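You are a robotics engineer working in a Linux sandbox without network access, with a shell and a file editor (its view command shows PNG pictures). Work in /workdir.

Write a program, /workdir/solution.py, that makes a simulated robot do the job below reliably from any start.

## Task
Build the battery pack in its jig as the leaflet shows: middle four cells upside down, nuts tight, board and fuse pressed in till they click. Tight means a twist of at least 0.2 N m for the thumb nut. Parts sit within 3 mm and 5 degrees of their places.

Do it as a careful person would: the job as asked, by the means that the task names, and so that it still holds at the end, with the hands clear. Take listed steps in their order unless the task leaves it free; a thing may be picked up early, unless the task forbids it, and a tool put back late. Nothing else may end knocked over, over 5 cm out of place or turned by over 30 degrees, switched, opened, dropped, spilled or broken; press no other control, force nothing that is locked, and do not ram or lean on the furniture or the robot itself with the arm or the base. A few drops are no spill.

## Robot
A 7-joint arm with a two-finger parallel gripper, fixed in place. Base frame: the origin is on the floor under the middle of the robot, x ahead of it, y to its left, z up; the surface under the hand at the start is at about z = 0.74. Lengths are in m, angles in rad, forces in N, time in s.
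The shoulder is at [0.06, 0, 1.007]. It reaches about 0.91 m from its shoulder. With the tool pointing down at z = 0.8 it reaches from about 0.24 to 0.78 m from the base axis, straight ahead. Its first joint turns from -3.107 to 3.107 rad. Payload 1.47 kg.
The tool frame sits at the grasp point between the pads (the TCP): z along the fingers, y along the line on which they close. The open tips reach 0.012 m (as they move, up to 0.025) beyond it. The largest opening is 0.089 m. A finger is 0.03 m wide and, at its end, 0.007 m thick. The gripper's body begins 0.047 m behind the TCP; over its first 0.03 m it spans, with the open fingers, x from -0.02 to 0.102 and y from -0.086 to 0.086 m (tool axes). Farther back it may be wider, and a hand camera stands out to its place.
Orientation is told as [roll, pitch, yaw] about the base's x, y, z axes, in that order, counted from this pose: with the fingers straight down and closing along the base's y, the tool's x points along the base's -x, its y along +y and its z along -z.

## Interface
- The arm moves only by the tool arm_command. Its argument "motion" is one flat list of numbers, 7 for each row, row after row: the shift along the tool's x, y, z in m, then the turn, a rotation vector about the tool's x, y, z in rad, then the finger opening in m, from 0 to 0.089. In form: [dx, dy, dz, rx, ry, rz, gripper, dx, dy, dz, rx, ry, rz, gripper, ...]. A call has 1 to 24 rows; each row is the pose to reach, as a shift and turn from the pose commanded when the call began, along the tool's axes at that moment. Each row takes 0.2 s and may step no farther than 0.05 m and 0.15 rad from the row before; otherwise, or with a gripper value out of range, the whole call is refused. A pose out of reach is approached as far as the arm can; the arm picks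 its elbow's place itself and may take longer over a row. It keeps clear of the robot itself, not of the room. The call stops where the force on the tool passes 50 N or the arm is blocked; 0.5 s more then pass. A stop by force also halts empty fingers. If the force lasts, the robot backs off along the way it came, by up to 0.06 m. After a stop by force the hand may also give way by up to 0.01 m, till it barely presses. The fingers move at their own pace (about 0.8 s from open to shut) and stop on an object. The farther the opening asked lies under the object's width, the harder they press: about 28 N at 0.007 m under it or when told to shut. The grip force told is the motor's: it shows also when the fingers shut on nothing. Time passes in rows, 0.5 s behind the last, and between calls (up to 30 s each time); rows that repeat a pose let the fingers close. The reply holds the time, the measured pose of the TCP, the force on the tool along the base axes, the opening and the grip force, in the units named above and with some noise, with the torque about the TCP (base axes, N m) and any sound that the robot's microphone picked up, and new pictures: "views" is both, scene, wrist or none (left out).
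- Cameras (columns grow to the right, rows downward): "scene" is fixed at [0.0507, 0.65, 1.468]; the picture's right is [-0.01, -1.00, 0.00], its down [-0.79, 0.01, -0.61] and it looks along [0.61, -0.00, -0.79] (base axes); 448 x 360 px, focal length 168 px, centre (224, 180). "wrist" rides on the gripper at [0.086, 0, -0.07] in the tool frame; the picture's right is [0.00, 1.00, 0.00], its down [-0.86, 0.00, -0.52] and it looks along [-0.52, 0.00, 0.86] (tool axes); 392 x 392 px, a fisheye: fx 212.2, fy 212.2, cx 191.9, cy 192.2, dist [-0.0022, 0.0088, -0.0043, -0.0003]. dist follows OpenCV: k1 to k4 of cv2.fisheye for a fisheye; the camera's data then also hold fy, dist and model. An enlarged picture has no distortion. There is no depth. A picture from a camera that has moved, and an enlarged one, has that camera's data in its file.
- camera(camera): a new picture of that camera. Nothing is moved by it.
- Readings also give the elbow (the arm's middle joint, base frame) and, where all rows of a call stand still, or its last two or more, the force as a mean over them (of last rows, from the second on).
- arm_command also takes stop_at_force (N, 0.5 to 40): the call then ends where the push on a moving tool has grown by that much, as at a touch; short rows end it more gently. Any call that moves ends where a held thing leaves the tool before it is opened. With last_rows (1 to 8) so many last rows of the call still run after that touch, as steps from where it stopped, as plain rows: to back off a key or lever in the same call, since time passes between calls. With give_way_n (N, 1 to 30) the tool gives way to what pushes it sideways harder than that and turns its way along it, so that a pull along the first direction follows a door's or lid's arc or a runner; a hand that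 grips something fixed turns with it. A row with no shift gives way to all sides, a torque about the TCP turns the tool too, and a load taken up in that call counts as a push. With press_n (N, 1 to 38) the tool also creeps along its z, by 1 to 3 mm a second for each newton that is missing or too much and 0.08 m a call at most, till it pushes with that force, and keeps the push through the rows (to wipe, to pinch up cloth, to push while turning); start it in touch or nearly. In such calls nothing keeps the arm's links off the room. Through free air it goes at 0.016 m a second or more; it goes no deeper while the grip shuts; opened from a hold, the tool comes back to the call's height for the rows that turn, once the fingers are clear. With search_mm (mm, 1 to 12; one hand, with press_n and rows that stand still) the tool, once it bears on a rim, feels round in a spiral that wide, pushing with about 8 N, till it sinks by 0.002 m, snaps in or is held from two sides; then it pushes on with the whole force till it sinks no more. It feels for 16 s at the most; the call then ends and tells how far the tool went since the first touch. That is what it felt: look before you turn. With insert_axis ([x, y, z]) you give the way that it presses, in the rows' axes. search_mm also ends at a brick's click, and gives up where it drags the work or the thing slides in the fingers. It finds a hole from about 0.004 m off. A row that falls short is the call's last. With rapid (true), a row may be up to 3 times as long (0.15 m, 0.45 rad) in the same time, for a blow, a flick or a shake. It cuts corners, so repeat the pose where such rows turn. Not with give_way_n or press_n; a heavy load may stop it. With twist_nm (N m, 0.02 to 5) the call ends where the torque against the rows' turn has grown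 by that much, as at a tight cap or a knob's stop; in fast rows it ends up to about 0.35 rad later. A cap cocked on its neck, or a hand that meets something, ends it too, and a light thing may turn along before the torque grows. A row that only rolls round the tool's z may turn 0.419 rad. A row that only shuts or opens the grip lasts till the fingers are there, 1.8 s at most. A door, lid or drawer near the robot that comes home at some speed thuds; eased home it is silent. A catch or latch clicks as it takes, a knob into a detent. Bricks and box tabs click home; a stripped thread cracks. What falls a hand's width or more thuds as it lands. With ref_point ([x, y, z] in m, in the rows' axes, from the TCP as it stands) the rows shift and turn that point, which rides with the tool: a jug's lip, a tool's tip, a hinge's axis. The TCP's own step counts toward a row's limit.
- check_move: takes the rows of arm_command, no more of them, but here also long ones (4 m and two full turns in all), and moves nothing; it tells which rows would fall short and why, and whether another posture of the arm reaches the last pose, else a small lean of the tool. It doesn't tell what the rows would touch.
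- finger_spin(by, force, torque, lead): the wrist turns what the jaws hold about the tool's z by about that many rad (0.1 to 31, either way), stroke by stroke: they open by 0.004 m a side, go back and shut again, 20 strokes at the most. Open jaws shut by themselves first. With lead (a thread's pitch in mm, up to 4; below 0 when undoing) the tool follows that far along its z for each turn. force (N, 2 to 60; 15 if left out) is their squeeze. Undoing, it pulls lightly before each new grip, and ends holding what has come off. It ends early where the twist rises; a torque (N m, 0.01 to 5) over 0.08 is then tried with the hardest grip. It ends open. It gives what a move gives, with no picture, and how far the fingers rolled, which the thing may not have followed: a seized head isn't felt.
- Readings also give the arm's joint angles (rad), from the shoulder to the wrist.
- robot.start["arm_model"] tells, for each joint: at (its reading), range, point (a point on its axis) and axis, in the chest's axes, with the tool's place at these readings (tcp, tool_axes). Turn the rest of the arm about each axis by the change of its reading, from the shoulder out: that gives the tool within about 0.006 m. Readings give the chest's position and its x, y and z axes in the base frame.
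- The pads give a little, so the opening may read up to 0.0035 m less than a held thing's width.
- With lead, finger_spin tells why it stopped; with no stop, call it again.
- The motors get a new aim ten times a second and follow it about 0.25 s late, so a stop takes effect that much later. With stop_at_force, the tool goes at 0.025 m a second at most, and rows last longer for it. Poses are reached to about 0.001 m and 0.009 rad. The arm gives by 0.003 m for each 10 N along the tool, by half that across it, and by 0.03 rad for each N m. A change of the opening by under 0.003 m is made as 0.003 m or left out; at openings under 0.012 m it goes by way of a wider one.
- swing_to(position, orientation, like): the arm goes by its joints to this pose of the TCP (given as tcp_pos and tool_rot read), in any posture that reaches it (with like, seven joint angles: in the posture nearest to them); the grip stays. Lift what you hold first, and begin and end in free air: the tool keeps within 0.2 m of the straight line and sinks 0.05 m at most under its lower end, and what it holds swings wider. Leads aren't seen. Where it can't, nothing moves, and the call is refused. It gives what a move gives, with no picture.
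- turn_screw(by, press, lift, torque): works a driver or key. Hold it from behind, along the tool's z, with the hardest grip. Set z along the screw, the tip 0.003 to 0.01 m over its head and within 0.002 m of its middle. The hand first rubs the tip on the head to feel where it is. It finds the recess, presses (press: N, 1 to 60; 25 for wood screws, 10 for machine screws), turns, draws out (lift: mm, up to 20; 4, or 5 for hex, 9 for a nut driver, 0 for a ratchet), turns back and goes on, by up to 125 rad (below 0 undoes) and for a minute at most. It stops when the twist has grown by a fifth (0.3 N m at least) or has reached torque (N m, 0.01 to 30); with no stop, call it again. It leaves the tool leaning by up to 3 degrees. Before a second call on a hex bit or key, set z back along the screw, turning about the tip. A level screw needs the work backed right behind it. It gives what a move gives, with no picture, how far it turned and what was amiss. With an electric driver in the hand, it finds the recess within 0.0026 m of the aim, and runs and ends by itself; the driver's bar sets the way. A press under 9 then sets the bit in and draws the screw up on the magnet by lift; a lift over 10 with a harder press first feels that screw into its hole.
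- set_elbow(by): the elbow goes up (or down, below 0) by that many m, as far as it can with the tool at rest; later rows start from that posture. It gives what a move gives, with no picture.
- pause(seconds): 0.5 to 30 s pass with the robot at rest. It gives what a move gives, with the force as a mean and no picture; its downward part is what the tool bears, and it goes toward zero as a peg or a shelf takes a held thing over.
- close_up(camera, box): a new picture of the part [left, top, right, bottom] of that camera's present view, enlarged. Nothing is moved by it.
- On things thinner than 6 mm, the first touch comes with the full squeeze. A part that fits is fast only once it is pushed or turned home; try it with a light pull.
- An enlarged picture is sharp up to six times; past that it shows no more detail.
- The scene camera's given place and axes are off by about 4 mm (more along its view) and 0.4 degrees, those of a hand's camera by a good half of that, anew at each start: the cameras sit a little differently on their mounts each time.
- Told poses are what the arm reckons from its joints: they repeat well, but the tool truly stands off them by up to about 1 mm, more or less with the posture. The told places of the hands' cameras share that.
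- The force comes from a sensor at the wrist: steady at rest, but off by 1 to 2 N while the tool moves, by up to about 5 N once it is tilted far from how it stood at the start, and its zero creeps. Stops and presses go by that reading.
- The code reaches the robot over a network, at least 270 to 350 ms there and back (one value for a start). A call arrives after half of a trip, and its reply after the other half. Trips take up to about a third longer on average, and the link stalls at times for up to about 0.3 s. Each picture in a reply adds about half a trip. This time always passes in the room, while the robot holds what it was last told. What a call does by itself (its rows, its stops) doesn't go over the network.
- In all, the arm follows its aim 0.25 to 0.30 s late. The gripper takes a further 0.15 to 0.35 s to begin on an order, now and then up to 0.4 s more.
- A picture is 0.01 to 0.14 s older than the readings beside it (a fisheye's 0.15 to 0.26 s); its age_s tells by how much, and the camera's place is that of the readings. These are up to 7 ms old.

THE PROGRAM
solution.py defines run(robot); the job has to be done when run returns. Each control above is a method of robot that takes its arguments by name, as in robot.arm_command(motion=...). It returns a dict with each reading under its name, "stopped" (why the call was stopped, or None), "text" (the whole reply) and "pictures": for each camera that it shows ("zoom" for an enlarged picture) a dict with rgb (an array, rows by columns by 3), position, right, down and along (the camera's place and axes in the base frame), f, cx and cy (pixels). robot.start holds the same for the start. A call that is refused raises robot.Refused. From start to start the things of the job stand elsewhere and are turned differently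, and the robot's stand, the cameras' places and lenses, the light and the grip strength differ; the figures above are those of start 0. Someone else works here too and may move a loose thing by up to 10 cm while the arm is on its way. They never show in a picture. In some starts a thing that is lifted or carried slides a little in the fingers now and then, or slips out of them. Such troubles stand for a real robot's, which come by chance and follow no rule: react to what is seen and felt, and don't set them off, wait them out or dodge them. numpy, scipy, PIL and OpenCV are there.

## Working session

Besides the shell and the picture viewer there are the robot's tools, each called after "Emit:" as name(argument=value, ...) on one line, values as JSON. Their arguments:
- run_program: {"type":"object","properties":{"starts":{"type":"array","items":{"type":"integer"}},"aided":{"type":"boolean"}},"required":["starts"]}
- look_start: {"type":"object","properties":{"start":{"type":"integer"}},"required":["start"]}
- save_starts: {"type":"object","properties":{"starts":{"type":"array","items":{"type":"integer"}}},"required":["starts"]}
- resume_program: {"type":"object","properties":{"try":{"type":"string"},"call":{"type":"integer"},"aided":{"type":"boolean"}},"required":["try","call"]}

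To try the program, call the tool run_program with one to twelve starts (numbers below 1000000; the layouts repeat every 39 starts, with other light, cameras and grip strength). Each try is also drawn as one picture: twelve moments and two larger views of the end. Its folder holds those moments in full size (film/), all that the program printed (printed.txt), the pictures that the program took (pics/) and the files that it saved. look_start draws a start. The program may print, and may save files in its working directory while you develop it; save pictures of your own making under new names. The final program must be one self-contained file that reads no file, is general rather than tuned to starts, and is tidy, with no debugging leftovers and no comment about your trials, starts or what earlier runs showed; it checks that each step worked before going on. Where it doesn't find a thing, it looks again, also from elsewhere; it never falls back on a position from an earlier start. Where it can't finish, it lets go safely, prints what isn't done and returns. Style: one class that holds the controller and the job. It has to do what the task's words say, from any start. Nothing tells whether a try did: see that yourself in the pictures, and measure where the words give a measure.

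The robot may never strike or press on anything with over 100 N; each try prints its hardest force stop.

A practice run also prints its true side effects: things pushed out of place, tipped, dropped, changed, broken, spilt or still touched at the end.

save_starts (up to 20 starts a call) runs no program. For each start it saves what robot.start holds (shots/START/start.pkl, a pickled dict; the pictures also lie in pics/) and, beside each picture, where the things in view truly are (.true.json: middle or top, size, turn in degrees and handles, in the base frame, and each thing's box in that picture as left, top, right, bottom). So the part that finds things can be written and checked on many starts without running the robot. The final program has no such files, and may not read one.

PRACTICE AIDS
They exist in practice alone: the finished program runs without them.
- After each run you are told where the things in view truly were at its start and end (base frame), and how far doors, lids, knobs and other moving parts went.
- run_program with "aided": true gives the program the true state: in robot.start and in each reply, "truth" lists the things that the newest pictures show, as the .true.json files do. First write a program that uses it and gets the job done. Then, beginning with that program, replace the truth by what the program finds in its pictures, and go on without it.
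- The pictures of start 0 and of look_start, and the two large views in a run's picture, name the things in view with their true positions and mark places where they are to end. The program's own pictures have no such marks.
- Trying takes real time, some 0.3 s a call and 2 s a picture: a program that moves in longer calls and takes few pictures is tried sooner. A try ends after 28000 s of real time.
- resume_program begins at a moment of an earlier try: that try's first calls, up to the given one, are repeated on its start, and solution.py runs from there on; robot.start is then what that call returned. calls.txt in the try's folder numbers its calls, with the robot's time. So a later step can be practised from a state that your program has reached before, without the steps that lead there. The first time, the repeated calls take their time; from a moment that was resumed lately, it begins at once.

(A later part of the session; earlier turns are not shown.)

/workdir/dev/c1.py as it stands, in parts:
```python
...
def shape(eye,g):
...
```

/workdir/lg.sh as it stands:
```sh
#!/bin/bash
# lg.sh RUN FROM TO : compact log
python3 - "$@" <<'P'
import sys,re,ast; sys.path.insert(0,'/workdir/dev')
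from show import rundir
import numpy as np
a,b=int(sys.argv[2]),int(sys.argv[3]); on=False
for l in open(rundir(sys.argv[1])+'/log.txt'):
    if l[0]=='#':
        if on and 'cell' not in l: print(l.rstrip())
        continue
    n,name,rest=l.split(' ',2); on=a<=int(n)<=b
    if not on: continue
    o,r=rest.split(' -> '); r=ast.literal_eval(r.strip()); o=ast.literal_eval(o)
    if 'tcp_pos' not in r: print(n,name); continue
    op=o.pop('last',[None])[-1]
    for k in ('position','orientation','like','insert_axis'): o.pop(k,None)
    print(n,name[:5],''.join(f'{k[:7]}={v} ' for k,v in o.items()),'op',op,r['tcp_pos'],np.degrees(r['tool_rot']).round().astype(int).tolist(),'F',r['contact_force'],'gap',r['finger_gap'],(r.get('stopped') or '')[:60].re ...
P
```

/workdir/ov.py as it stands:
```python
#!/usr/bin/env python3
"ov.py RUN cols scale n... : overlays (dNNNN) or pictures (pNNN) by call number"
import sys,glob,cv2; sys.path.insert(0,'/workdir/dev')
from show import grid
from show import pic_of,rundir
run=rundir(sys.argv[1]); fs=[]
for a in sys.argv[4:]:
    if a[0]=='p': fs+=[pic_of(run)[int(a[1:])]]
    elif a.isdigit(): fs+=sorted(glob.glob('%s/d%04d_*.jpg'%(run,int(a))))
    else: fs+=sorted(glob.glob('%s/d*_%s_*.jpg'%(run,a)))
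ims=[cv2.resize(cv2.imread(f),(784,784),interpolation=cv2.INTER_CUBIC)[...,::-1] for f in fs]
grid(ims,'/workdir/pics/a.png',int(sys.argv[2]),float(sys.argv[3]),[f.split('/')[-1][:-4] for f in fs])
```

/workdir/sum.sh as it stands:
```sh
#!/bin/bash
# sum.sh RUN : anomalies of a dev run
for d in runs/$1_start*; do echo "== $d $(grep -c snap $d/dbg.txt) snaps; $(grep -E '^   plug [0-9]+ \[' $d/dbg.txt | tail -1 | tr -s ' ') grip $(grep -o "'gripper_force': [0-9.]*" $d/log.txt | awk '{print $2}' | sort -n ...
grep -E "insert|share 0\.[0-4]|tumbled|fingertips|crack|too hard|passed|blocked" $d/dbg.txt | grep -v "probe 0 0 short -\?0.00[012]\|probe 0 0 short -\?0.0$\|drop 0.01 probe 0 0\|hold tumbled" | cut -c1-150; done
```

Emit:
run_program(starts=[39,41,42,46,48,49,51,54,40,45,47,52], aided=true)

```text
start 39: the program ran to its end; ended at 1411 s after 616 calls; force stops 0; side effects: none; picture: runs/028_start39/film.png
truly, at the start (base frame, m): round cell middle [0.093, 0.596, 0.779], turned -106.0 degrees; round cell middle [0.127, 0.572, 0.779], turned -59.0 degrees; round cell middle [0.162, 0.547, 0.779], turned -12.0 degrees; round cell middle [0.196, 0.522, 0.779], turned -105.0 degrees; round cell middle [0.118, 0.63, 0.779], turned -58.0 degrees; round cell middle [0.152, 0.606, 0.779], turned -11.0 degrees; round cell middle [0.186, 0.581, 0.779], turned -104.0 degrees; round cell middle [0.22, 0.556, 0.779], turned -57.0 degrees; round cell middle [0.143, 0.664, 0.779], turned -10.0 degrees; round cell middle [0.177, 0.64, 0.779], turned -103.0 degrees; round cell middle [0.211, 0.615, 0.779], turned -56.0 degrees; round cell middle [0.245, 0.59, 0.779], turned -9.0 degrees; upper cell holder middle [0.539, 0.018, 0.747], turned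 132.0 degrees; long copper strip middle [0.378, 0.516, 0.75], turned 134.0 degrees; short copper strip middle [0.393, 0.2, 0.75], turned -179.0 degrees; clamp lid middle [0.566, 0.155, 0.76], turned -38.0 degrees
truly, at the end (base frame, m): upper cell holder middle [0.395, 0.382, 0.819], turned -45.0 degrees; long copper strip middle [0.377, 0.401, 0.834], turned -45.0 degrees; short copper strip middle [0.431, 0.345, 0.834], turned -45.0 degrees; clamp lid middle [0.395, 0.382, 0.829], turned -45.0 degrees; thumb nut middle [0.327, 0.45, 0.839], turned -112.0 degrees; thumb nut middle [0.463, 0.314, 0.839], turned -147.0 degrees; fused circuit board middle [0.404, 0.373, 0.841], turned -45.0 degrees; flat fuse middle [0.415, 0.361, 0.849], turned -45.0 degrees; lower cell holder middle [0.395, 0.382, 0.794], turned -45.0 degrees; leaflet middle [0.583, 0.577, 0.873], turned -49.0 degrees; lid rest middle [0.59, 0.137, 0.749], turned -38.0 degrees; twelve-well cell stand middle [0.169, 0.593, 0.751], turned -36.0 degrees
[266] cell 9: the cell slipped out of the fingers
[613] == end call 613 t 1409.5 cpu 49

start 41: the program ran to its end; ended at 799 s after 441 calls; force stops 0; side effects: none; picture: runs/028_start41/film.png
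truly, at the start (base frame, m): round cell middle [0.099, 0.587, 0.779], turned -116.0 degrees; round cell middle [0.128, 0.557, 0.779], turned -69.0 degrees; round cell middle [0.157, 0.526, 0.779], turned -22.0 degrees; round cell middle [0.186, 0.496, 0.779], turned -115.0 degrees; round cell middle [0.13, 0.616, 0.779], turned -68.0 degrees; round cell middle [0.159, 0.586, 0.779], turned -21.0 degrees; round cell middle [0.188, 0.555, 0.779], turned -114.0 degrees; round cell middle [0.217, 0.525, 0.779], turned -67.0 degrees; round cell middle [0.219, 0.734, 0.775], turned -152.0 degrees; round cell middle [0.189, 0.615, 0.779], turned -113.0 degrees; round cell middle [0.218, 0.584, 0.779], turned -66.0 degrees; round cell middle [0.247, 0.554, 0.779], turned -19.0 degrees; upper cell holder middle [0.482, 0.062, 0.747], turned -30.0 degrees; long copper strip middle [0.256, 0.298, 0.75], turned 121.0 degrees; short copper strip middle [0.395, 0.484, 0.75], turned 51.0 degrees; clamp lid middle [0.53, 0.177, 0.76], turned -45.0 degrees
truly, at the end (base frame, m): round cell middle [0.396, 0.365, 0.789], turned -119.0 degrees; round cell middle [0.378, 0.418, 0.789], turned -115.0 degrees; round cell middle [0.413, 0.382, 0.789], turned -64.0 degrees; round cell middle [0.396, 0.401, 0.789], turned 147.0 degrees; round cell middle [0.325, 0.471, 0.789], turned -180.0 degrees; round cell middle [0.36, 0.435, 0.789], turned 55.0 degrees; round cell middle [0.343, 0.453, 0.789], turned -8.0 degrees; upper cell holder middle [0.361, 0.418, 0.819], turned -45.0 degrees; long copper strip middle [0.342, 0.435, 0.834], turned -45.0 degrees; short copper strip middle [0.395, 0.484, 0.75], turned 51.0 degrees; clamp lid middle [0.53, 0.177, 0.76], turned -45.0 degrees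; thumb nut middle [0.099, 0.486, 0.747], turned -58.0 degrees; thumb nut middle [0.195, 0.415, 0.747], turned -78.0 degrees; fused circuit board middle [0.776, 0.295, 0.749], turned 65.0 degrees; flat fuse middle [0.544, 0.268, 0.742], turned 140.0 degrees; lower cell holder middle [0.361, 0.418, 0.794], turned -45.0 degrees
[282] cell 9: the cell slipped out of the fingers
[400] short strip: there is no room to take the short copper strip
[406] short strip: there is no room to take the short copper strip
[412] short strip: there is no room to take the short copper strip
[418] short strip: there is no room to take the short copper strip
[424] short strip: there is no room to take the short copper strip
[430] short strip: there is no room to take the short copper strip
[436] short strip: there is no room to take the short copper strip
[439] == end call 439 t 798.1 cpu 81

start 42: the program ran to its end; ended at 1329 s after 678 calls; force stops 0; side effects: none; picture: runs/028_start42/film.png
truly, at the start (base frame, m): round cell middle [0.16, 0.615, 0.779], turned -133.0 degrees; round cell middle [0.179, 0.577, 0.779], turned -86.0 degrees; round cell middle [0.199, 0.54, 0.779], turned -39.0 degrees; round cell middle [0.218, 0.502, 0.779], turned -132.0 degrees; round cell middle [0.198, 0.634, 0.779], turned -85.0 degrees; round cell middle [0.217, 0.596, 0.779], turned -38.0 degrees; round cell middle [0.236, 0.559, 0.779], turned -131.0 degrees; round cell middle [0.255, 0.522, 0.779], turned -84.0 degrees; round cell middle [0.235, 0.653, 0.779], turned -37.0 degrees; round cell middle [0.254, 0.616, 0.779], turned -130.0 degrees; round cell middle [0.273, 0.578, 0.779], turned -83.0 degrees; round cell middle [0.362, 0.525, 0.775], turned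 51.0 degrees; upper cell holder middle [0.577, 0.045, 0.747], turned -58.0 degrees; long copper strip middle [0.317, 0.363, 0.75], turned -52.0 degrees; short copper strip middle [0.638, 0.287, 0.75], turned -106.0 degrees; clamp lid middle [0.618, 0.171, 0.76], turned -53.0 degrees
truly, at the end (base frame, m): round cell middle [0.502, 0.328, 0.789], turned -140.0 degrees; round cell middle [0.45, 0.382, 0.789], turned -43.0 degrees; round cell middle [0.432, 0.4, 0.789], turned -135.0 degrees; round cell middle [0.52, 0.346, 0.789], turned -94.0 degrees; round cell middle [0.467, 0.364, 0.789], turned -56.0 degrees; round cell middle [0.415, 0.417, 0.789], turned -25.0 degrees; round cell middle [0.485, 0.346, 0.789], turned -33.0 degrees; upper cell holder middle [0.467, 0.382, 0.819], turned -45.0 degrees; long copper strip middle [0.45, 0.4, 0.834], turned 134.0 degrees; short copper strip middle [0.502, 0.346, 0.834], turned 135.0 degrees; clamp lid middle [0.467, 0.382, 0.829], turned -45.0 degrees; thumb nut middle [0.4, 0.45, 0.839], turned 45.0 degrees; thumb nut middle [0.242, 0.279, 0.747], turned -67.0 degrees; fused circuit board middle [0.739, 0.213, 0.749], turned 116.0 degrees
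[31] cell 1: the cell slipped out of the fingers
[53] cell 1: the lying cell isn't where it was
[450] first nut: the thumb nut slipped out of the fingers
[494] second nut: the thumb nut doesn't look like one from near by
[500] second nut: the thumb nut doesn't look like one from near by
[518] second nut: the thumb nut doesn't look like one from near by
[561] second nut: the thumb nut doesn't look like one from near by
[600] second nut: no thumb nut is to be seen
[638] second nut: no thumb nut is to be seen
[676] second nut: no thumb nut is to be seen
[678] == end call 678 t 1327.9 cpu 101

start 46: the program ran to its end; ended at 1417 s after 600 calls; force stops 0; side effects: none; picture: runs/028_start46/film.png
truly, at the start (base frame, m): round cell middle [0.061, 0.583, 0.779], turned -121.0 degrees; round cell middle [0.087, 0.551, 0.779], turned -74.0 degrees; round cell middle [0.114, 0.518, 0.779], turned -27.0 degrees; round cell middle [0.141, 0.486, 0.779], turned -120.0 degrees; round cell middle [0.093, 0.61, 0.779], turned -73.0 degrees; round cell middle [0.12, 0.577, 0.779], turned -26.0 degrees; round cell middle [0.146, 0.545, 0.779], turned -119.0 degrees; round cell middle [0.173, 0.513, 0.779], turned -72.0 degrees; round cell middle [0.263, 0.645, 0.775], turned 132.0 degrees; round cell middle [0.288, 0.582, 0.775], turned 99.0 degrees; round cell middle [0.179, 0.572, 0.779], turned -71.0 degrees; round cell middle [0.205, 0.539, 0.779], turned -24.0 degrees; upper cell holder middle [0.561, -0.024, 0.747], turned -55.0 degrees; long copper strip middle [0.264, 0.358, 0.75], turned -94.0 degrees; short copper strip middle [0.416, 0.468, 0.75], turned 135.0 degrees; clamp lid middle [0.519, 0.209, 0.76], turned -40.0 degrees
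truly, at the end (base frame, m): upper cell holder middle [0.36, 0.418, 0.819], turned -45.0 degrees; long copper strip middle [0.342, 0.436, 0.834], turned 135.0 degrees; short copper strip middle [0.396, 0.382, 0.834], turned 135.0 degrees; clamp lid middle [0.361, 0.418, 0.829], turned -45.0 degrees; thumb nut middle [0.428, 0.35, 0.839], turned 175.0 degrees; thumb nut middle [0.293, 0.486, 0.839], turned 18.0 degrees; fused circuit board middle [0.37, 0.409, 0.841], turned -45.0 degrees; flat fuse middle [0.381, 0.398, 0.849], turned 135.0 degrees; lower cell holder middle [0.36, 0.418, 0.794], turned -45.0 degrees; leaflet middle [0.539, 0.627, 0.873], turned -33.0 degrees; lid rest middle [0.542, 0.19, 0.749], turned -40.0 degrees; twelve-well cell stand middle [0.133, 0.561, 0.751], turned -51.0 degrees
[8] finding the jig and the parts: the jig isn't to be seen
[598] == end call 598 t 1415.8 cpu 51

start 48: the program ran to its end; ended at 1310 s after 536 calls; force stops 0; side effects: none; picture: runs/028_start48/film.png
truly, at the start (base frame, m): round cell middle [0.106, 0.547, 0.779], turned -105.0 degrees; round cell middle [0.141, 0.523, 0.779], turned -58.0 degrees; round cell middle [0.175, 0.499, 0.779], turned -11.0 degrees; round cell middle [0.209, 0.475, 0.779], turned -104.0 degrees; round cell middle [0.13, 0.582, 0.779], turned -57.0 degrees; round cell middle [0.165, 0.558, 0.779], turned -10.0 degrees; round cell middle [0.199, 0.534, 0.779], turned -103.0 degrees; round cell middle [0.244, 0.388, 0.775], turned 128.0 degrees; round cell middle [0.396, 0.698, 0.775], turned 174.0 degrees; round cell middle [0.189, 0.592, 0.779], turned -102.0 degrees; round cell middle [0.223, 0.568, 0.779], turned -55.0 degrees; round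 cell middle [0.258, 0.544, 0.779], turned -8.0 degrees; upper cell holder middle [0.5, 0.07, 0.747], turned -62.0 degrees; long copper strip middle [0.37, 0.261, 0.75], turned -32.0 degrees; short copper strip middle [0.526, 0.393, 0.75], turned -113.0 degrees; clamp lid middle [0.636, 0.091, 0.76], turned -50.0 degrees
truly, at the end (base frame, m): upper cell holder middle [0.432, 0.347, 0.819], turned -45.0 degrees; long copper strip middle [0.414, 0.366, 0.834], turned 135.0 degrees; short copper strip middle [0.466, 0.311, 0.834], turned -45.0 degrees; clamp lid middle [0.432, 0.347, 0.829], turned -45.0 degrees; thumb nut middle [0.499, 0.279, 0.839], turned 170.0 degrees; thumb nut middle [0.364, 0.415, 0.839], turned 17.0 degrees; fused circuit board middle [0.441, 0.338, 0.841], turned -45.0 degrees; flat fuse middle [0.453, 0.327, 0.849], turned -45.0 degrees; lower cell holder middle [0.432, 0.347, 0.794], turned -45.0 degrees; leaflet middle [0.688, 0.474, 0.873], turned -42.0 degrees; lid rest middle [0.656, 0.068, 0.749], turned -50.0 degrees; twelve-well cell stand middle [0.182, 0.546, 0.751], turned -35.0 degrees
[535] == end call 535 t 1308.9 cpu 42

start 49: the program ran to its end; ended at 1525 s after 676 calls; force stops 0; side effects: none; picture: runs/028_start49/film.png
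truly, at the start (base frame, m): round cell middle [0.204, 0.604, 0.779], turned -107.0 degrees; round cell middle [0.237, 0.579, 0.779], turned -60.0 degrees; round cell middle [0.271, 0.553, 0.779], turned -13.0 degrees; round cell middle [0.304, 0.528, 0.779], turned -106.0 degrees; round cell middle [0.229, 0.637, 0.779], turned -59.0 degrees; round cell middle [0.263, 0.612, 0.779], turned -12.0 degrees; round cell middle [0.296, 0.587, 0.779], turned -105.0 degrees; round cell middle [0.33, 0.561, 0.779], turned -58.0 degrees; round cell middle [0.393, 0.712, 0.775], turned 92.0 degrees; round cell middle [0.288, 0.645, 0.779], turned -104.0 degrees; round cell middle [0.322, 0.62, 0.779], turned -57.0 degrees; round cell middle [0.395, 0.537, 0.775], turned 14.0 degrees; upper cell holder middle [0.565, 0.17, 0.747], turned -44.0 degrees; long copper strip middle [0.379, 0.363, 0.75], turned -51.0 degrees; short copper strip middle [0.505, 0.554, 0.75], turned -79.0 degrees; clamp lid middle [0.696, 0.189, 0.76], turned -46.0 degrees
truly, at the end (base frame, m): upper cell holder middle [0.502, 0.418, 0.819], turned -45.0 degrees; long copper strip middle [0.484, 0.436, 0.834], turned 136.0 degrees; short copper strip middle [0.538, 0.382, 0.834], turned 136.0 degrees; clamp lid middle [0.502, 0.417, 0.829], turned -45.0 degrees; thumb nut middle [0.57, 0.35, 0.839], turned -123.0 degrees; thumb nut middle [0.434, 0.486, 0.839], turned 68.0 degrees; fused circuit board middle [0.511, 0.408, 0.841], turned -45.0 degrees; flat fuse middle [0.523, 0.397, 0.849], turned -46.0 degrees; lower cell holder middle [0.502, 0.418, 0.794], turned -45.0 degrees; leaflet middle [0.74, 0.577, 0.873], turned -51.0 degrees; lid rest middle [0.717, 0.167, 0.749], turned -46.0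 degrees; twelve-well cell stand middle [0.28, 0.599, 0.751], turned -37.0 degrees
[331] cell 12: the cell slipped out of the fingers
[423] short strip: the short copper strip slipped out of the fingers
[618] fuse: there is no room to take the fuse
[629] fuse: the fuse slipped out of the fingers
[676] == end call 676 t 1523.7 cpu 57

start 51: the program ran to its end; ended at 1576 s after 702 calls; force stops 0; side effects: none; picture: runs/028_start51/film.png
truly, at the start (base frame, m): round cell middle [0.186, 0.641, 0.779], turned -132.0 degrees; round cell middle [0.206, 0.604, 0.779], turned -85.0 degrees; round cell middle [0.226, 0.567, 0.779], turned -38.0 degrees; round cell middle [0.246, 0.53, 0.779], turned -131.0 degrees; round cell middle [0.223, 0.661, 0.779], turned -84.0 degrees; round cell middle [0.243, 0.624, 0.779], turned -37.0 degrees; round cell middle [0.263, 0.587, 0.779], turned -130.0 degrees; round cell middle [0.282, 0.55, 0.779], turned -83.0 degrees; round cell middle [0.26, 0.68, 0.779], turned -36.0 degrees; round cell middle [0.28, 0.644, 0.779], turned -129.0 degrees; round cell middle [0.299, 0.607, 0.779], turned -82.0 degrees; round cell middle [0.319, 0.57, 0.779], turned -35.0 degrees; upper cell holder middle [0.612, -0.006, 0.747], turned 143.0 degrees; long copper strip middle [0.37, 0.309, 0.75], turned -10.0 degrees; short copper strip middle [0.501, 0.465, 0.75], turned 114.0 degrees; clamp lid middle [0.596, 0.141, 0.76], turned -43.0 degrees
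truly, at the end (base frame, m): long copper strip middle [0.447, 0.4, 0.834], turned 135.0 degrees; short copper strip middle [0.501, 0.346, 0.834], turned 135.0 degrees; clamp lid middle [0.466, 0.382, 0.829], turned -45.0 degrees; thumb nut middle [0.534, 0.314, 0.839], turned 156.0 degrees; thumb nut middle [0.398, 0.45, 0.839], turned 59.0 degrees; fused circuit board middle [0.475, 0.373, 0.841], turned -45.0 degrees; flat fuse middle [0.486, 0.362, 0.849], turned -45.0 degrees; lower cell holder middle [0.466, 0.382, 0.794], turned -45.0 degrees; leaflet middle [0.571, 0.617, 0.873], turned -49.0 degrees; lid rest middle [0.618, 0.12, 0.749], turned -43.0 degrees; twelve-well cell stand middle [0.253, 0.605, 0.751], turned -62.0 degrees
[431] lid: the clamp lid slipped out of the fingers
[553] circuit board: the circuit board slipped out of the fingers
[632] fuse: the fuse slipped out of the fingers
[700] == end call 700 t 1575.7 cpu 57

start 54: the program ran to its end; ended at 1420 s after 637 calls; force stops 0; side effects: none; picture: runs/028_start54/film.png
truly, at the start (base frame, m): round cell middle [0.157, 0.631, 0.779], turned -143.0 degrees; round cell middle [0.17, 0.591, 0.779], turned -96.0 degrees; round cell middle [0.182, 0.551, 0.779], turned -49.0 degrees; round cell middle [0.255, 0.321, 0.775], turned -80.0 degrees; round cell middle [0.198, 0.643, 0.779], turned -95.0 degrees; round cell middle [0.21, 0.603, 0.779], turned -48.0 degrees; round cell middle [0.222, 0.563, 0.779], turned -141.0 degrees; round cell middle [0.234, 0.523, 0.779], turned -94.0 degrees; round cell middle [0.317, 0.702, 0.775], turned 113.0 degrees; round cell middle [0.25, 0.615, 0.779], turned -140.0 degrees; round cell middle [0.262, 0.575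, 0.779], turned -93.0 degrees; round cell middle [0.327, 0.49, 0.775], turned -56.0 degrees; upper cell holder middle [0.588, 0.045, 0.747], turned -54.0 degrees; long copper strip middle [0.38, 0.3, 0.75], turned 166.0 degrees; short copper strip middle [0.529, 0.223, 0.75], turned -132.0 degrees; clamp lid middle [0.665, 0.103, 0.76], turned -44.0 degrees
truly, at the end (base frame, m): upper cell holder middle [0.467, 0.382, 0.819], turned -45.0 degrees; long copper strip middle [0.449, 0.4, 0.834], turned -45.0 degrees; short copper strip middle [0.503, 0.346, 0.834], turned -45.0 degrees; clamp lid middle [0.468, 0.382, 0.829], turned -45.0 degrees; thumb nut middle [0.535, 0.314, 0.839], turned -140.0 degrees; thumb nut middle [0.399, 0.45, 0.839], turned 19.0 degrees; fused circuit board middle [0.477, 0.373, 0.841], turned -45.0 degrees; flat fuse middle [0.488, 0.362, 0.849], turned -46.0 degrees; lower cell holder middle [0.467, 0.382, 0.794], turned -45.0 degrees; leaflet middle [0.625, 0.572, 0.873], turned -59.0 degrees; twelve-well cell stand middle [0.216, 0.583, 0.751], turned -73.0 degrees
[108] cell 5: the cell slipped out of the fingers
[136] cell 5: the lying cell slipped out of the fingers
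[426] short strip: the short copper strip isn't where it was
[635] == end call 635 t 1419.1 cpu 51

start 40: the program ran to its end; ended at 1379 s after 576 calls; force stops 0; side effects: none; picture: runs/028_start40/film.png
truly, at the start (base frame, m): round cell middle [0.14, 0.494, 0.779], turned -114.0 degrees; round cell middle [0.17, 0.465, 0.779], turned -67.0 degrees; round cell middle [0.201, 0.436, 0.779], turned -20.0 degrees; round cell middle [0.231, 0.407, 0.779], turned -113.0 degrees; round cell middle [0.189, 0.66, 0.775], turned 169.0 degrees; round cell middle [0.199, 0.495, 0.779], turned -19.0 degrees; round cell middle [0.23, 0.466, 0.779], turned -112.0 degrees; round cell middle [0.26, 0.437, 0.779], turned -65.0 degrees; round cell middle [0.29, 0.604, 0.775], turned 8.0 degrees; round cell middle [0.228, 0.525, 0.779], turned -111.0 degrees; round cell middle [0.259, 0.496, 0.779], turned -64.0 degrees; round cell middle [0.289, 0.467, 0.779], turned -17.0 degrees; upper cell holder middle [0.525, 0.014, 0.747], turned -48.0 degrees; long copper strip middle [0.403, 0.248, 0.75], turned 110.0 degrees; short copper strip middle [0.489, 0.408, 0.75], turned -78.0 degrees; clamp lid middle [0.588, 0.163, 0.76], turned -44.0 degrees
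truly, at the end (base frame, m): upper cell holder middle [0.431, 0.345, 0.819], turned -45.0 degrees; long copper strip middle [0.414, 0.364, 0.834], turned 135.0 degrees; short copper strip middle [0.467, 0.309, 0.834], turned -45.0 degrees; clamp lid middle [0.431, 0.346, 0.829], turned -45.0 degrees; thumb nut middle [0.499, 0.278, 0.839], turned -112.0 degrees; thumb nut middle [0.363, 0.414, 0.839], turned 24.0 degrees; fused circuit board middle [0.44, 0.337, 0.841], turned -45.0 degrees; flat fuse middle [0.451, 0.325, 0.849], turned -45.0 degrees; lower cell holder middle [0.431, 0.346, 0.794], turned -45.0 degrees; lid rest middle [0.61, 0.143, 0.749], turned -44.0 degrees; leaflet middle [0.711, 0.438, 0.873], turned -53.0 degrees; twelve-well cell stand middle [0.215, 0.48, 0.751], turned -44.0 degrees
[278] cell 10: the cell slipped out of the fingers
[380] short strip: the short copper strip isn't where it was
[575] == end call 575 t 1377.6 cpu 51

start 45: the program ran to its end; ended at 1596 s after 651 calls; force stops 0; side effects: none; picture: runs/028_start45/film.png
truly, at the start (base frame, m): round cell middle [0.119, 0.524, 0.779], turned -106.0 degrees; round cell middle [0.153, 0.499, 0.779], turned -59.0 degrees; round cell middle [0.187, 0.475, 0.779], turned -12.0 degrees; round cell middle [0.299, 0.297, 0.775], turned -50.0 degrees; round cell middle [0.144, 0.558, 0.779], turned -58.0 degrees; round cell middle [0.178, 0.533, 0.779], turned -11.0 degrees; round cell middle [0.212, 0.509, 0.779], turned -104.0 degrees; round cell middle [0.246, 0.484, 0.779], turned -57.0 degrees; round cell middle [0.169, 0.592, 0.779], turned -10.0 degrees; round cell middle [0.203, 0.567, 0.779], turned -103.0 degrees; round cell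 middle [0.237, 0.543, 0.779], turned -56.0 degrees; round cell middle [0.336, 0.476, 0.775], turned -104.0 degrees; upper cell holder middle [0.602, -0.046, 0.747], turned -49.0 degrees; long copper strip middle [0.507, 0.379, 0.75], turned 130.0 degrees; short copper strip middle [0.381, 0.169, 0.75], turned -12.0 degrees; clamp lid middle [0.588, 0.116, 0.76], turned -57.0 degrees
truly, at the end (base frame, m): upper cell holder middle [0.432, 0.346, 0.819], turned -45.0 degrees; long copper strip middle [0.414, 0.364, 0.834], turned 135.0 degrees; short copper strip middle [0.468, 0.311, 0.834], turned -45.0 degrees; clamp lid middle [0.433, 0.346, 0.829], turned -45.0 degrees; thumb nut middle [0.5, 0.278, 0.839], turned -174.0 degrees; thumb nut middle [0.364, 0.414, 0.839], turned 56.0 degrees; fused circuit board middle [0.441, 0.337, 0.841], turned -45.0 degrees; flat fuse middle [0.453, 0.326, 0.849], turned 134.0 degrees; lower cell holder middle [0.432, 0.346, 0.794], turned -45.0 degrees; lid rest middle [0.604, 0.091, 0.749], turned -57.0 degrees; leaflet middle [0.581, 0.604, 0.873], turned -30.0 degrees; twelve-well cell stand middle [0.195, 0.521, 0.751], turned -36.0 degrees
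[533] tightening the first nut again: a nut isn't tight on the lid
[649] == end call 649 t 1594.5 cpu 51

start 47: the program ran to its end; ended at 1279 s after 624 calls; force stops 0; side effects: none; picture: runs/028_start47/film.png
truly, at the start (base frame, m): round cell middle [0.147, 0.641, 0.779], turned -137.0 degrees; round cell middle [0.163, 0.602, 0.779], turned -90.0 degrees; round cell middle [0.18, 0.563, 0.779], turned -43.0 degrees; round cell middle [0.196, 0.524, 0.779], turned -136.0 degrees; round cell middle [0.186, 0.657, 0.779], turned -89.0 degrees; round cell middle [0.202, 0.618, 0.779], turned -42.0 degrees; round cell middle [0.218, 0.579, 0.779], turned -135.0 degrees; round cell middle [0.235, 0.54, 0.779], turned -88.0 degrees; round cell middle [0.225, 0.673, 0.779], turned -41.0 degrees; round cell middle [0.241, 0.634, 0.779], turned -134.0 degrees; round cell middle [0.257, 0.595, 0.779], turned -87.0 degrees; round cell middle [0.273, 0.557, 0.779], turned -40.0 degrees; upper cell holder middle [0.428, 0.116, 0.747], turned -45.0 degrees; long copper strip middle [0.055, 0.664, 0.75], turned -124.0 degrees; short copper strip middle [0.423, 0.463, 0.75], turned -122.0 degrees; clamp lid middle [0.573, 0.12, 0.76], turned -49.0 degrees
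truly, at the end (base frame, m): round cell middle [0.432, 0.329, 0.789], turned -135.0 degrees; round cell middle [0.379, 0.382, 0.789], turned -101.0 degrees; round cell middle [0.449, 0.347, 0.789], turned -91.0 degrees; round cell middle [0.396, 0.365, 0.789], turned -62.0 degrees; round cell middle [0.343, 0.418, 0.789], turned -75.0 degrees; round cell middle [0.414, 0.347, 0.789], turned -39.0 degrees; round cell middle [0.361, 0.4, 0.789], turned -77.0 degrees; upper cell holder middle [0.396, 0.382, 0.819], turned -45.0 degrees; long copper strip middle [0.378, 0.4, 0.834], turned 135.0 degrees; short copper strip middle [0.433, 0.347, 0.834], turned 135.0 degrees; clamp lid middle [0.397, 0.382, 0.829], turned -45.0 degrees; thumb nut middle [0.409, 0.196, 0.753], turned 9.0 degrees; thumb nut middle [0.328, 0.45, 0.839], turned 38.0 degrees; fused circuit board middle [0.704, 0.126, 0.749], turned 159.0 degrees; lid rest middle [0.593, 0.097, 0.749], turned -49.0 degrees
[149] cell 6: the cell slipped out of the fingers
[150] cell 6: the arm didn't get where it should: stopped in row 1: the held thing left the tool; the commanded pose is now the measured one
[440] first nut: the thumb nut slipped out of the fingers
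[476] second nut: the thumb nut slipped out of the fingers
[482] second nut: the thumb nut doesn't look like one from near by
[488] second nut: the thumb nut doesn't look like one from near by
[506] second nut: the thumb nut doesn't look like one from near by
[547] second nut: the thumb nut doesn't look like one from near by
[584] second nut: no thumb nut is to be seen
[620] second nut: no thumb nut is to be seen
[622] == end call 622 t 1278.7 cpu 84

start 52: the program ran to its end; ended at 1466 s after 622 calls; force stops 0; side effects: none; picture: runs/028_start52/film.png
truly, at the start (base frame, m): round cell middle [0.154, 0.683, 0.779], turned -123.0 degrees; round cell middle [0.179, 0.649, 0.779], turned -76.0 degrees; round cell middle [0.205, 0.615, 0.779], turned -29.0 degrees; round cell middle [0.23, 0.582, 0.779], turned -122.0 degrees; round cell middle [0.188, 0.708, 0.779], turned -75.0 degrees; round cell middle [0.213, 0.674, 0.779], turned -28.0 degrees; round cell middle [0.238, 0.641, 0.779], turned -121.0 degrees; round cell middle [0.263, 0.607, 0.779], turned -74.0 degrees; round cell middle [0.222, 0.733, 0.779], turned -27.0 degrees; round cell middle [0.247, 0.699, 0.779], turned -120.0 degrees; round cell middle [0.272, 0.666, 0.779], turned -73.0 degrees; round cell middle [0.297, 0.632, 0.779], turned -26.0 degrees; upper cell holder middle [0.744, -0.006, 0.747], turned -132.0 degrees; long copper strip middle [0.333, 0.366, 0.75], turned 72.0 degrees; short copper strip middle [0.493, 0.467, 0.75], turned 90.0 degrees; clamp lid middle [0.642, 0.244, 0.76], turned -40.0 degrees
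truly, at the end (base frame, m): upper cell holder middle [0.431, 0.417, 0.819], turned -45.0 degrees; long copper strip middle [0.413, 0.434, 0.834], turned -45.0 degrees; short copper strip middle [0.468, 0.381, 0.834], turned 134.0 degrees; clamp lid middle [0.432, 0.417, 0.829], turned -45.0 degrees; thumb nut middle [0.363, 0.484, 0.839], turned 25.0 degrees; thumb nut middle [0.499, 0.349, 0.839], turned 174.0 degrees; fused circuit board middle [0.44, 0.408, 0.841], turned -45.0 degrees; flat fuse middle [0.451, 0.396, 0.849], turned -45.0 degrees; lower cell holder middle [0.431, 0.417, 0.794], turned -45.0 degrees; leaflet middle [0.548, 0.657, 0.873], turned -41.0 degrees; lid rest middle [0.665, 0.225, 0.749], turned -40.0 degrees; twelve-well cell stand middle [0.226, 0.657, 0.751], turned -53.0 degrees
[364] long strip: the long copper strip slipped out of the fingers
[477] second nut: the thumb nut slipped out of the fingers
[620] == end call 620 t 1464.2 cpu 47
```

```bash
cd /workdir; ./sum.sh 028 | cut -c1-200; ./lg.sh 28.42 444 460 | cut -c1-140; ./ov.py 28.42 4 0.4 494 500 518 561; cp pics/a.png pics/b.png; ./ov.py 28.47 4 0.4 482 488 506 547; python3 -c "
import cv2,numpy as np
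a=cv2.imread('pics/b.png');b=cv2.imread('pics/a.png');w=min(a.shape[1],b.shape[1]);cv2.imwrite('pics/a.png',np.vstack([a[:,:w],b[:,:w]]))"
```

```text
== runs/028_start39 2 snaps;  plug 15 [-0.66 -0.68 -0.53] [-4.4 -0.7 8.4] True grip 28.8;  push 34  [ 2.4 2.6 31.1] True 
   insert short copper strip drop 0.0 probe 1.4 0 short 0.0004
   insert circuit board drop 0.0 probe 0 0 short 0.0046
== runs/028_start40 2 snaps;  plug 21 [ 0.43 -0.27 -0.8 ] [ 0.5 -1.2 14.1] True grip 28.8;  push 23  [-5.6 4.9 21.8] True 
== runs/028_start41 0 snaps;  grip 28.7; 
   insert cell drop 0.0 probe 0 0 short 0.0182
   insert lying cell drop 0.0 probe 0 0 short 0.0186
== runs/028_start42 0 snaps;  grip 28.8; 
  [494] measure thumb nut share 0.45 change [-1.5 -2.2  0. ] [-0.  0.  0.] at [0.2424 0.2823 0.7475]
  [500] measure thumb nut share 0.43 change [ 0.8 -0.2  0. ] [-0.   0.   0.1] at [0.2419 0.2816 0.7475]
  [518] measure thumb nut share 0.14 change [ 0.9  2.4 -0. ] [-0. -0.  0.] at [0.2432 0.2875 0.7475]
  [561] measure thumb nut share 0.43 change [ 0.2 -0.8 -0. ] [-0. -0.  0.] at [0.242  0.2789 0.7475]
== runs/028_start45 2 snaps;  plug 21 [0.06 0.28 0.01] [-0.4 -0.8 8.7] True grip 28.6;  push 23  [-7.2 -1.9 21.3] True 
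   tumbled 340 [[0.403, -0.712, 0.575, 0.618], [0.903, 0.41, -0.125, -0.048], [-0.147, 0.57, 0.808, 0.752]] 0.0003629165054927419
   insert thumb nut drop 0.0 probe 1.4 0 short 0.003
   insert thumb nut drop 0.0 probe -1.4 0 short 0.0016
   tumbled 590 [[-0.375, -0.926, -0.042, 0.296], [-0.927, 0.373, 0.043, 0.262], [-0.025, 0.055, -0.998, 0.746]] 0.00031610568956209006
== runs/028_start46 2 snaps;  plug 24 [ 0.19 -0.39 -1.05] [-3.9 0.1 16.5] True grip 28.6;  push 23  [-0.4 -5. 20.7] True 
== runs/028_start47 0 snaps;  grip 28.5; 
   insert short copper strip drop 0.0 probe 1.4 0 short 0.0001
  [482] measure thumb nut share 0.33 change [ 2.5  0.2 -0. ] [ 0. -0.  0.] at [0.4128 0.1926 0.7475]
  [488] measure thumb nut share 0.29 change [ 2.7 -0.3 -0. ] [-0. -0. -0.] at [0.413  0.1921 0.7475]
  [506] measure thumb nut share 0.31 change [0.5 2.3 0. ] [-0. -0.  0.] at [0.4108 0.1947 0.7475]
  [547] measure thumb nut share 0.33 change [ 1.4 -2.9 -0. ] [-0. -0. -0.] at [0.4109 0.1938 0.7475]
== runs/028_start48 2 snaps;  plug 18 [ 0.17 0.04 -0.17] [-2.1 1.8 10.4] True grip 28.7;  push 34  [-12.7 -7.5 31.7] True 
   insert cell drop 0.012 probe 0 0 short 0.0045
== runs/028_start49 2 snaps;  plug 27 [ 0.1 -0.5 -1.15] [-0.5 1.6 16.7] True grip 28.7;  push 34  [-0.5 -8.4 31. ] True 
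   insert lying cell drop 0.0 probe 0 0 short 0.0189
   insert cell drop 0.012 probe 0 0 short 0.0059
== runs/028_start51 2 snaps;  plug 21 [ 0. -0.86 1.83] [-4.7 0.7 19.4] False grip 28.8;  push 34  [-1. -3.6 31.1] True  push 23  [-0.9 -1.4 20. ] True 
   tumbled 521 [[-0.794, -0.326, -0.512, 0.8], [-0.435, -0.283, 0.855, 0.253], [-0.424, 0.902, 0.082, 0.755]] 0.0023178303070223835
   tumbled 538 [[0.775, -0.364, 0.517, 0.801], [0.425, -0.306, -0.852, 0.253], [0.468, 0.88, -0.082, 0.755]] 0.002312570003763887
   fingertips 0.0048
== runs/028_start52 2 snaps;  plug 21 [ 0.28 -0.65 -0.44] [-1.6 -0.7 12.6] True grip 28.8;  push 34  [ 1.3 -0.6 31.2] True 
   insert thumb nut drop 0.0 probe 1.4 0 short 0.0032
   insert thumb nut drop 0.0 probe -1.4 0 short 0.0021
== runs/028_start54 2 snaps;  plug 24 [ 0.16 0.41 -0.24] [-3. 1. 13.3] True grip 29.1;  push 23  [-9.6 -7. 21.3] True 
   insert lying cell drop 0.0 probe 0 0 short 0.0179
   insert thumb nut drop 0.0 probe 1.4 0 short 0.0026
   insert thumb nut drop 0.0 probe -1.4 0 short 0.0025
   insert thumb nut drop 0.0 probe 0 1.4 short 0.0027
   insert thumb nut drop 0.0 probe 0 -1.4 short -0.0009
   insert circuit board drop 0.0 probe 0 0 short 0.0044
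444 arm_c rows=3  op 0.062 [0.2688, 0.3107, 0.8289] [0, 0, 135] F [0.3, -0.3, 0.0] gap 0.0619  
445 camera
446 close_up
447 arm_c rows=5  op 0.039 [0.2681, 0.3097, 0.7986] [0, 0, 140] F [0.3, -0.2, 0.2] gap 0.0391  
448 arm_c stop_at=6 rows=11  op 0.039 [0.2681, 0.31, 0.7689] [0, 0, 140] F [0.1, 0.0, 0.1] gap 0.0391  
449 arm_c rows=1  op 0.014 [0.268, 0.3099, 0.7689] [0, 0, 140] F [0.2, 0.1, 0.3] gap 0.026  
450 arm_c rows=4  op 0.014 [0.2676, 0.3097, 0.7942] [0, 0, 140] F [0.4, -0.1, -0.1] gap 0.0139 STOP 4: the held thing left the tool; the com
451 arm_c rows=4  op 0.014 [0.2673, 0.3097, 0.9] [0, 0, 141] F [0.3, 0.0, -0.3] gap 0.0139  
452 arm_c rows=1  op 0.089 [0.2672, 0.3097, 0.9] [0, 0, 140] F [0.2, -0.1, 0.0] gap 0.0888  
453 camera
454 swing  op None [0.1796, 0.4247, 0.8877] [0, 0, 135] F [0.5, 0.0, 0.0] gap 0.0888  
455 arm_c rows=2  op 0.089 [0.18, 0.4242, 0.8285] [0, 0, 135] F [0.5, -0.5, -0.2] gap 0.0888  
456 camera
457 close_up
458 arm_c rows=5  op 0.039 [0.1793, 0.4231, 0.7987] [0, 0, 135] F [0.2, 0.0, 0.2] gap 0.0389  
459 arm_c stop_at=6 rows=11  op 0.039 [0.1794, 0.4237, 0.7688] [0, 0, 135] F [0.5, 0.2, 0.2] gap 0.0389  
460 arm_c rows=1  op 0.014 [0.1794, 0.4235, 0.7686] [0, 0, 135] F [0.4, 0.1, 0.4] gap 0.0256  
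```

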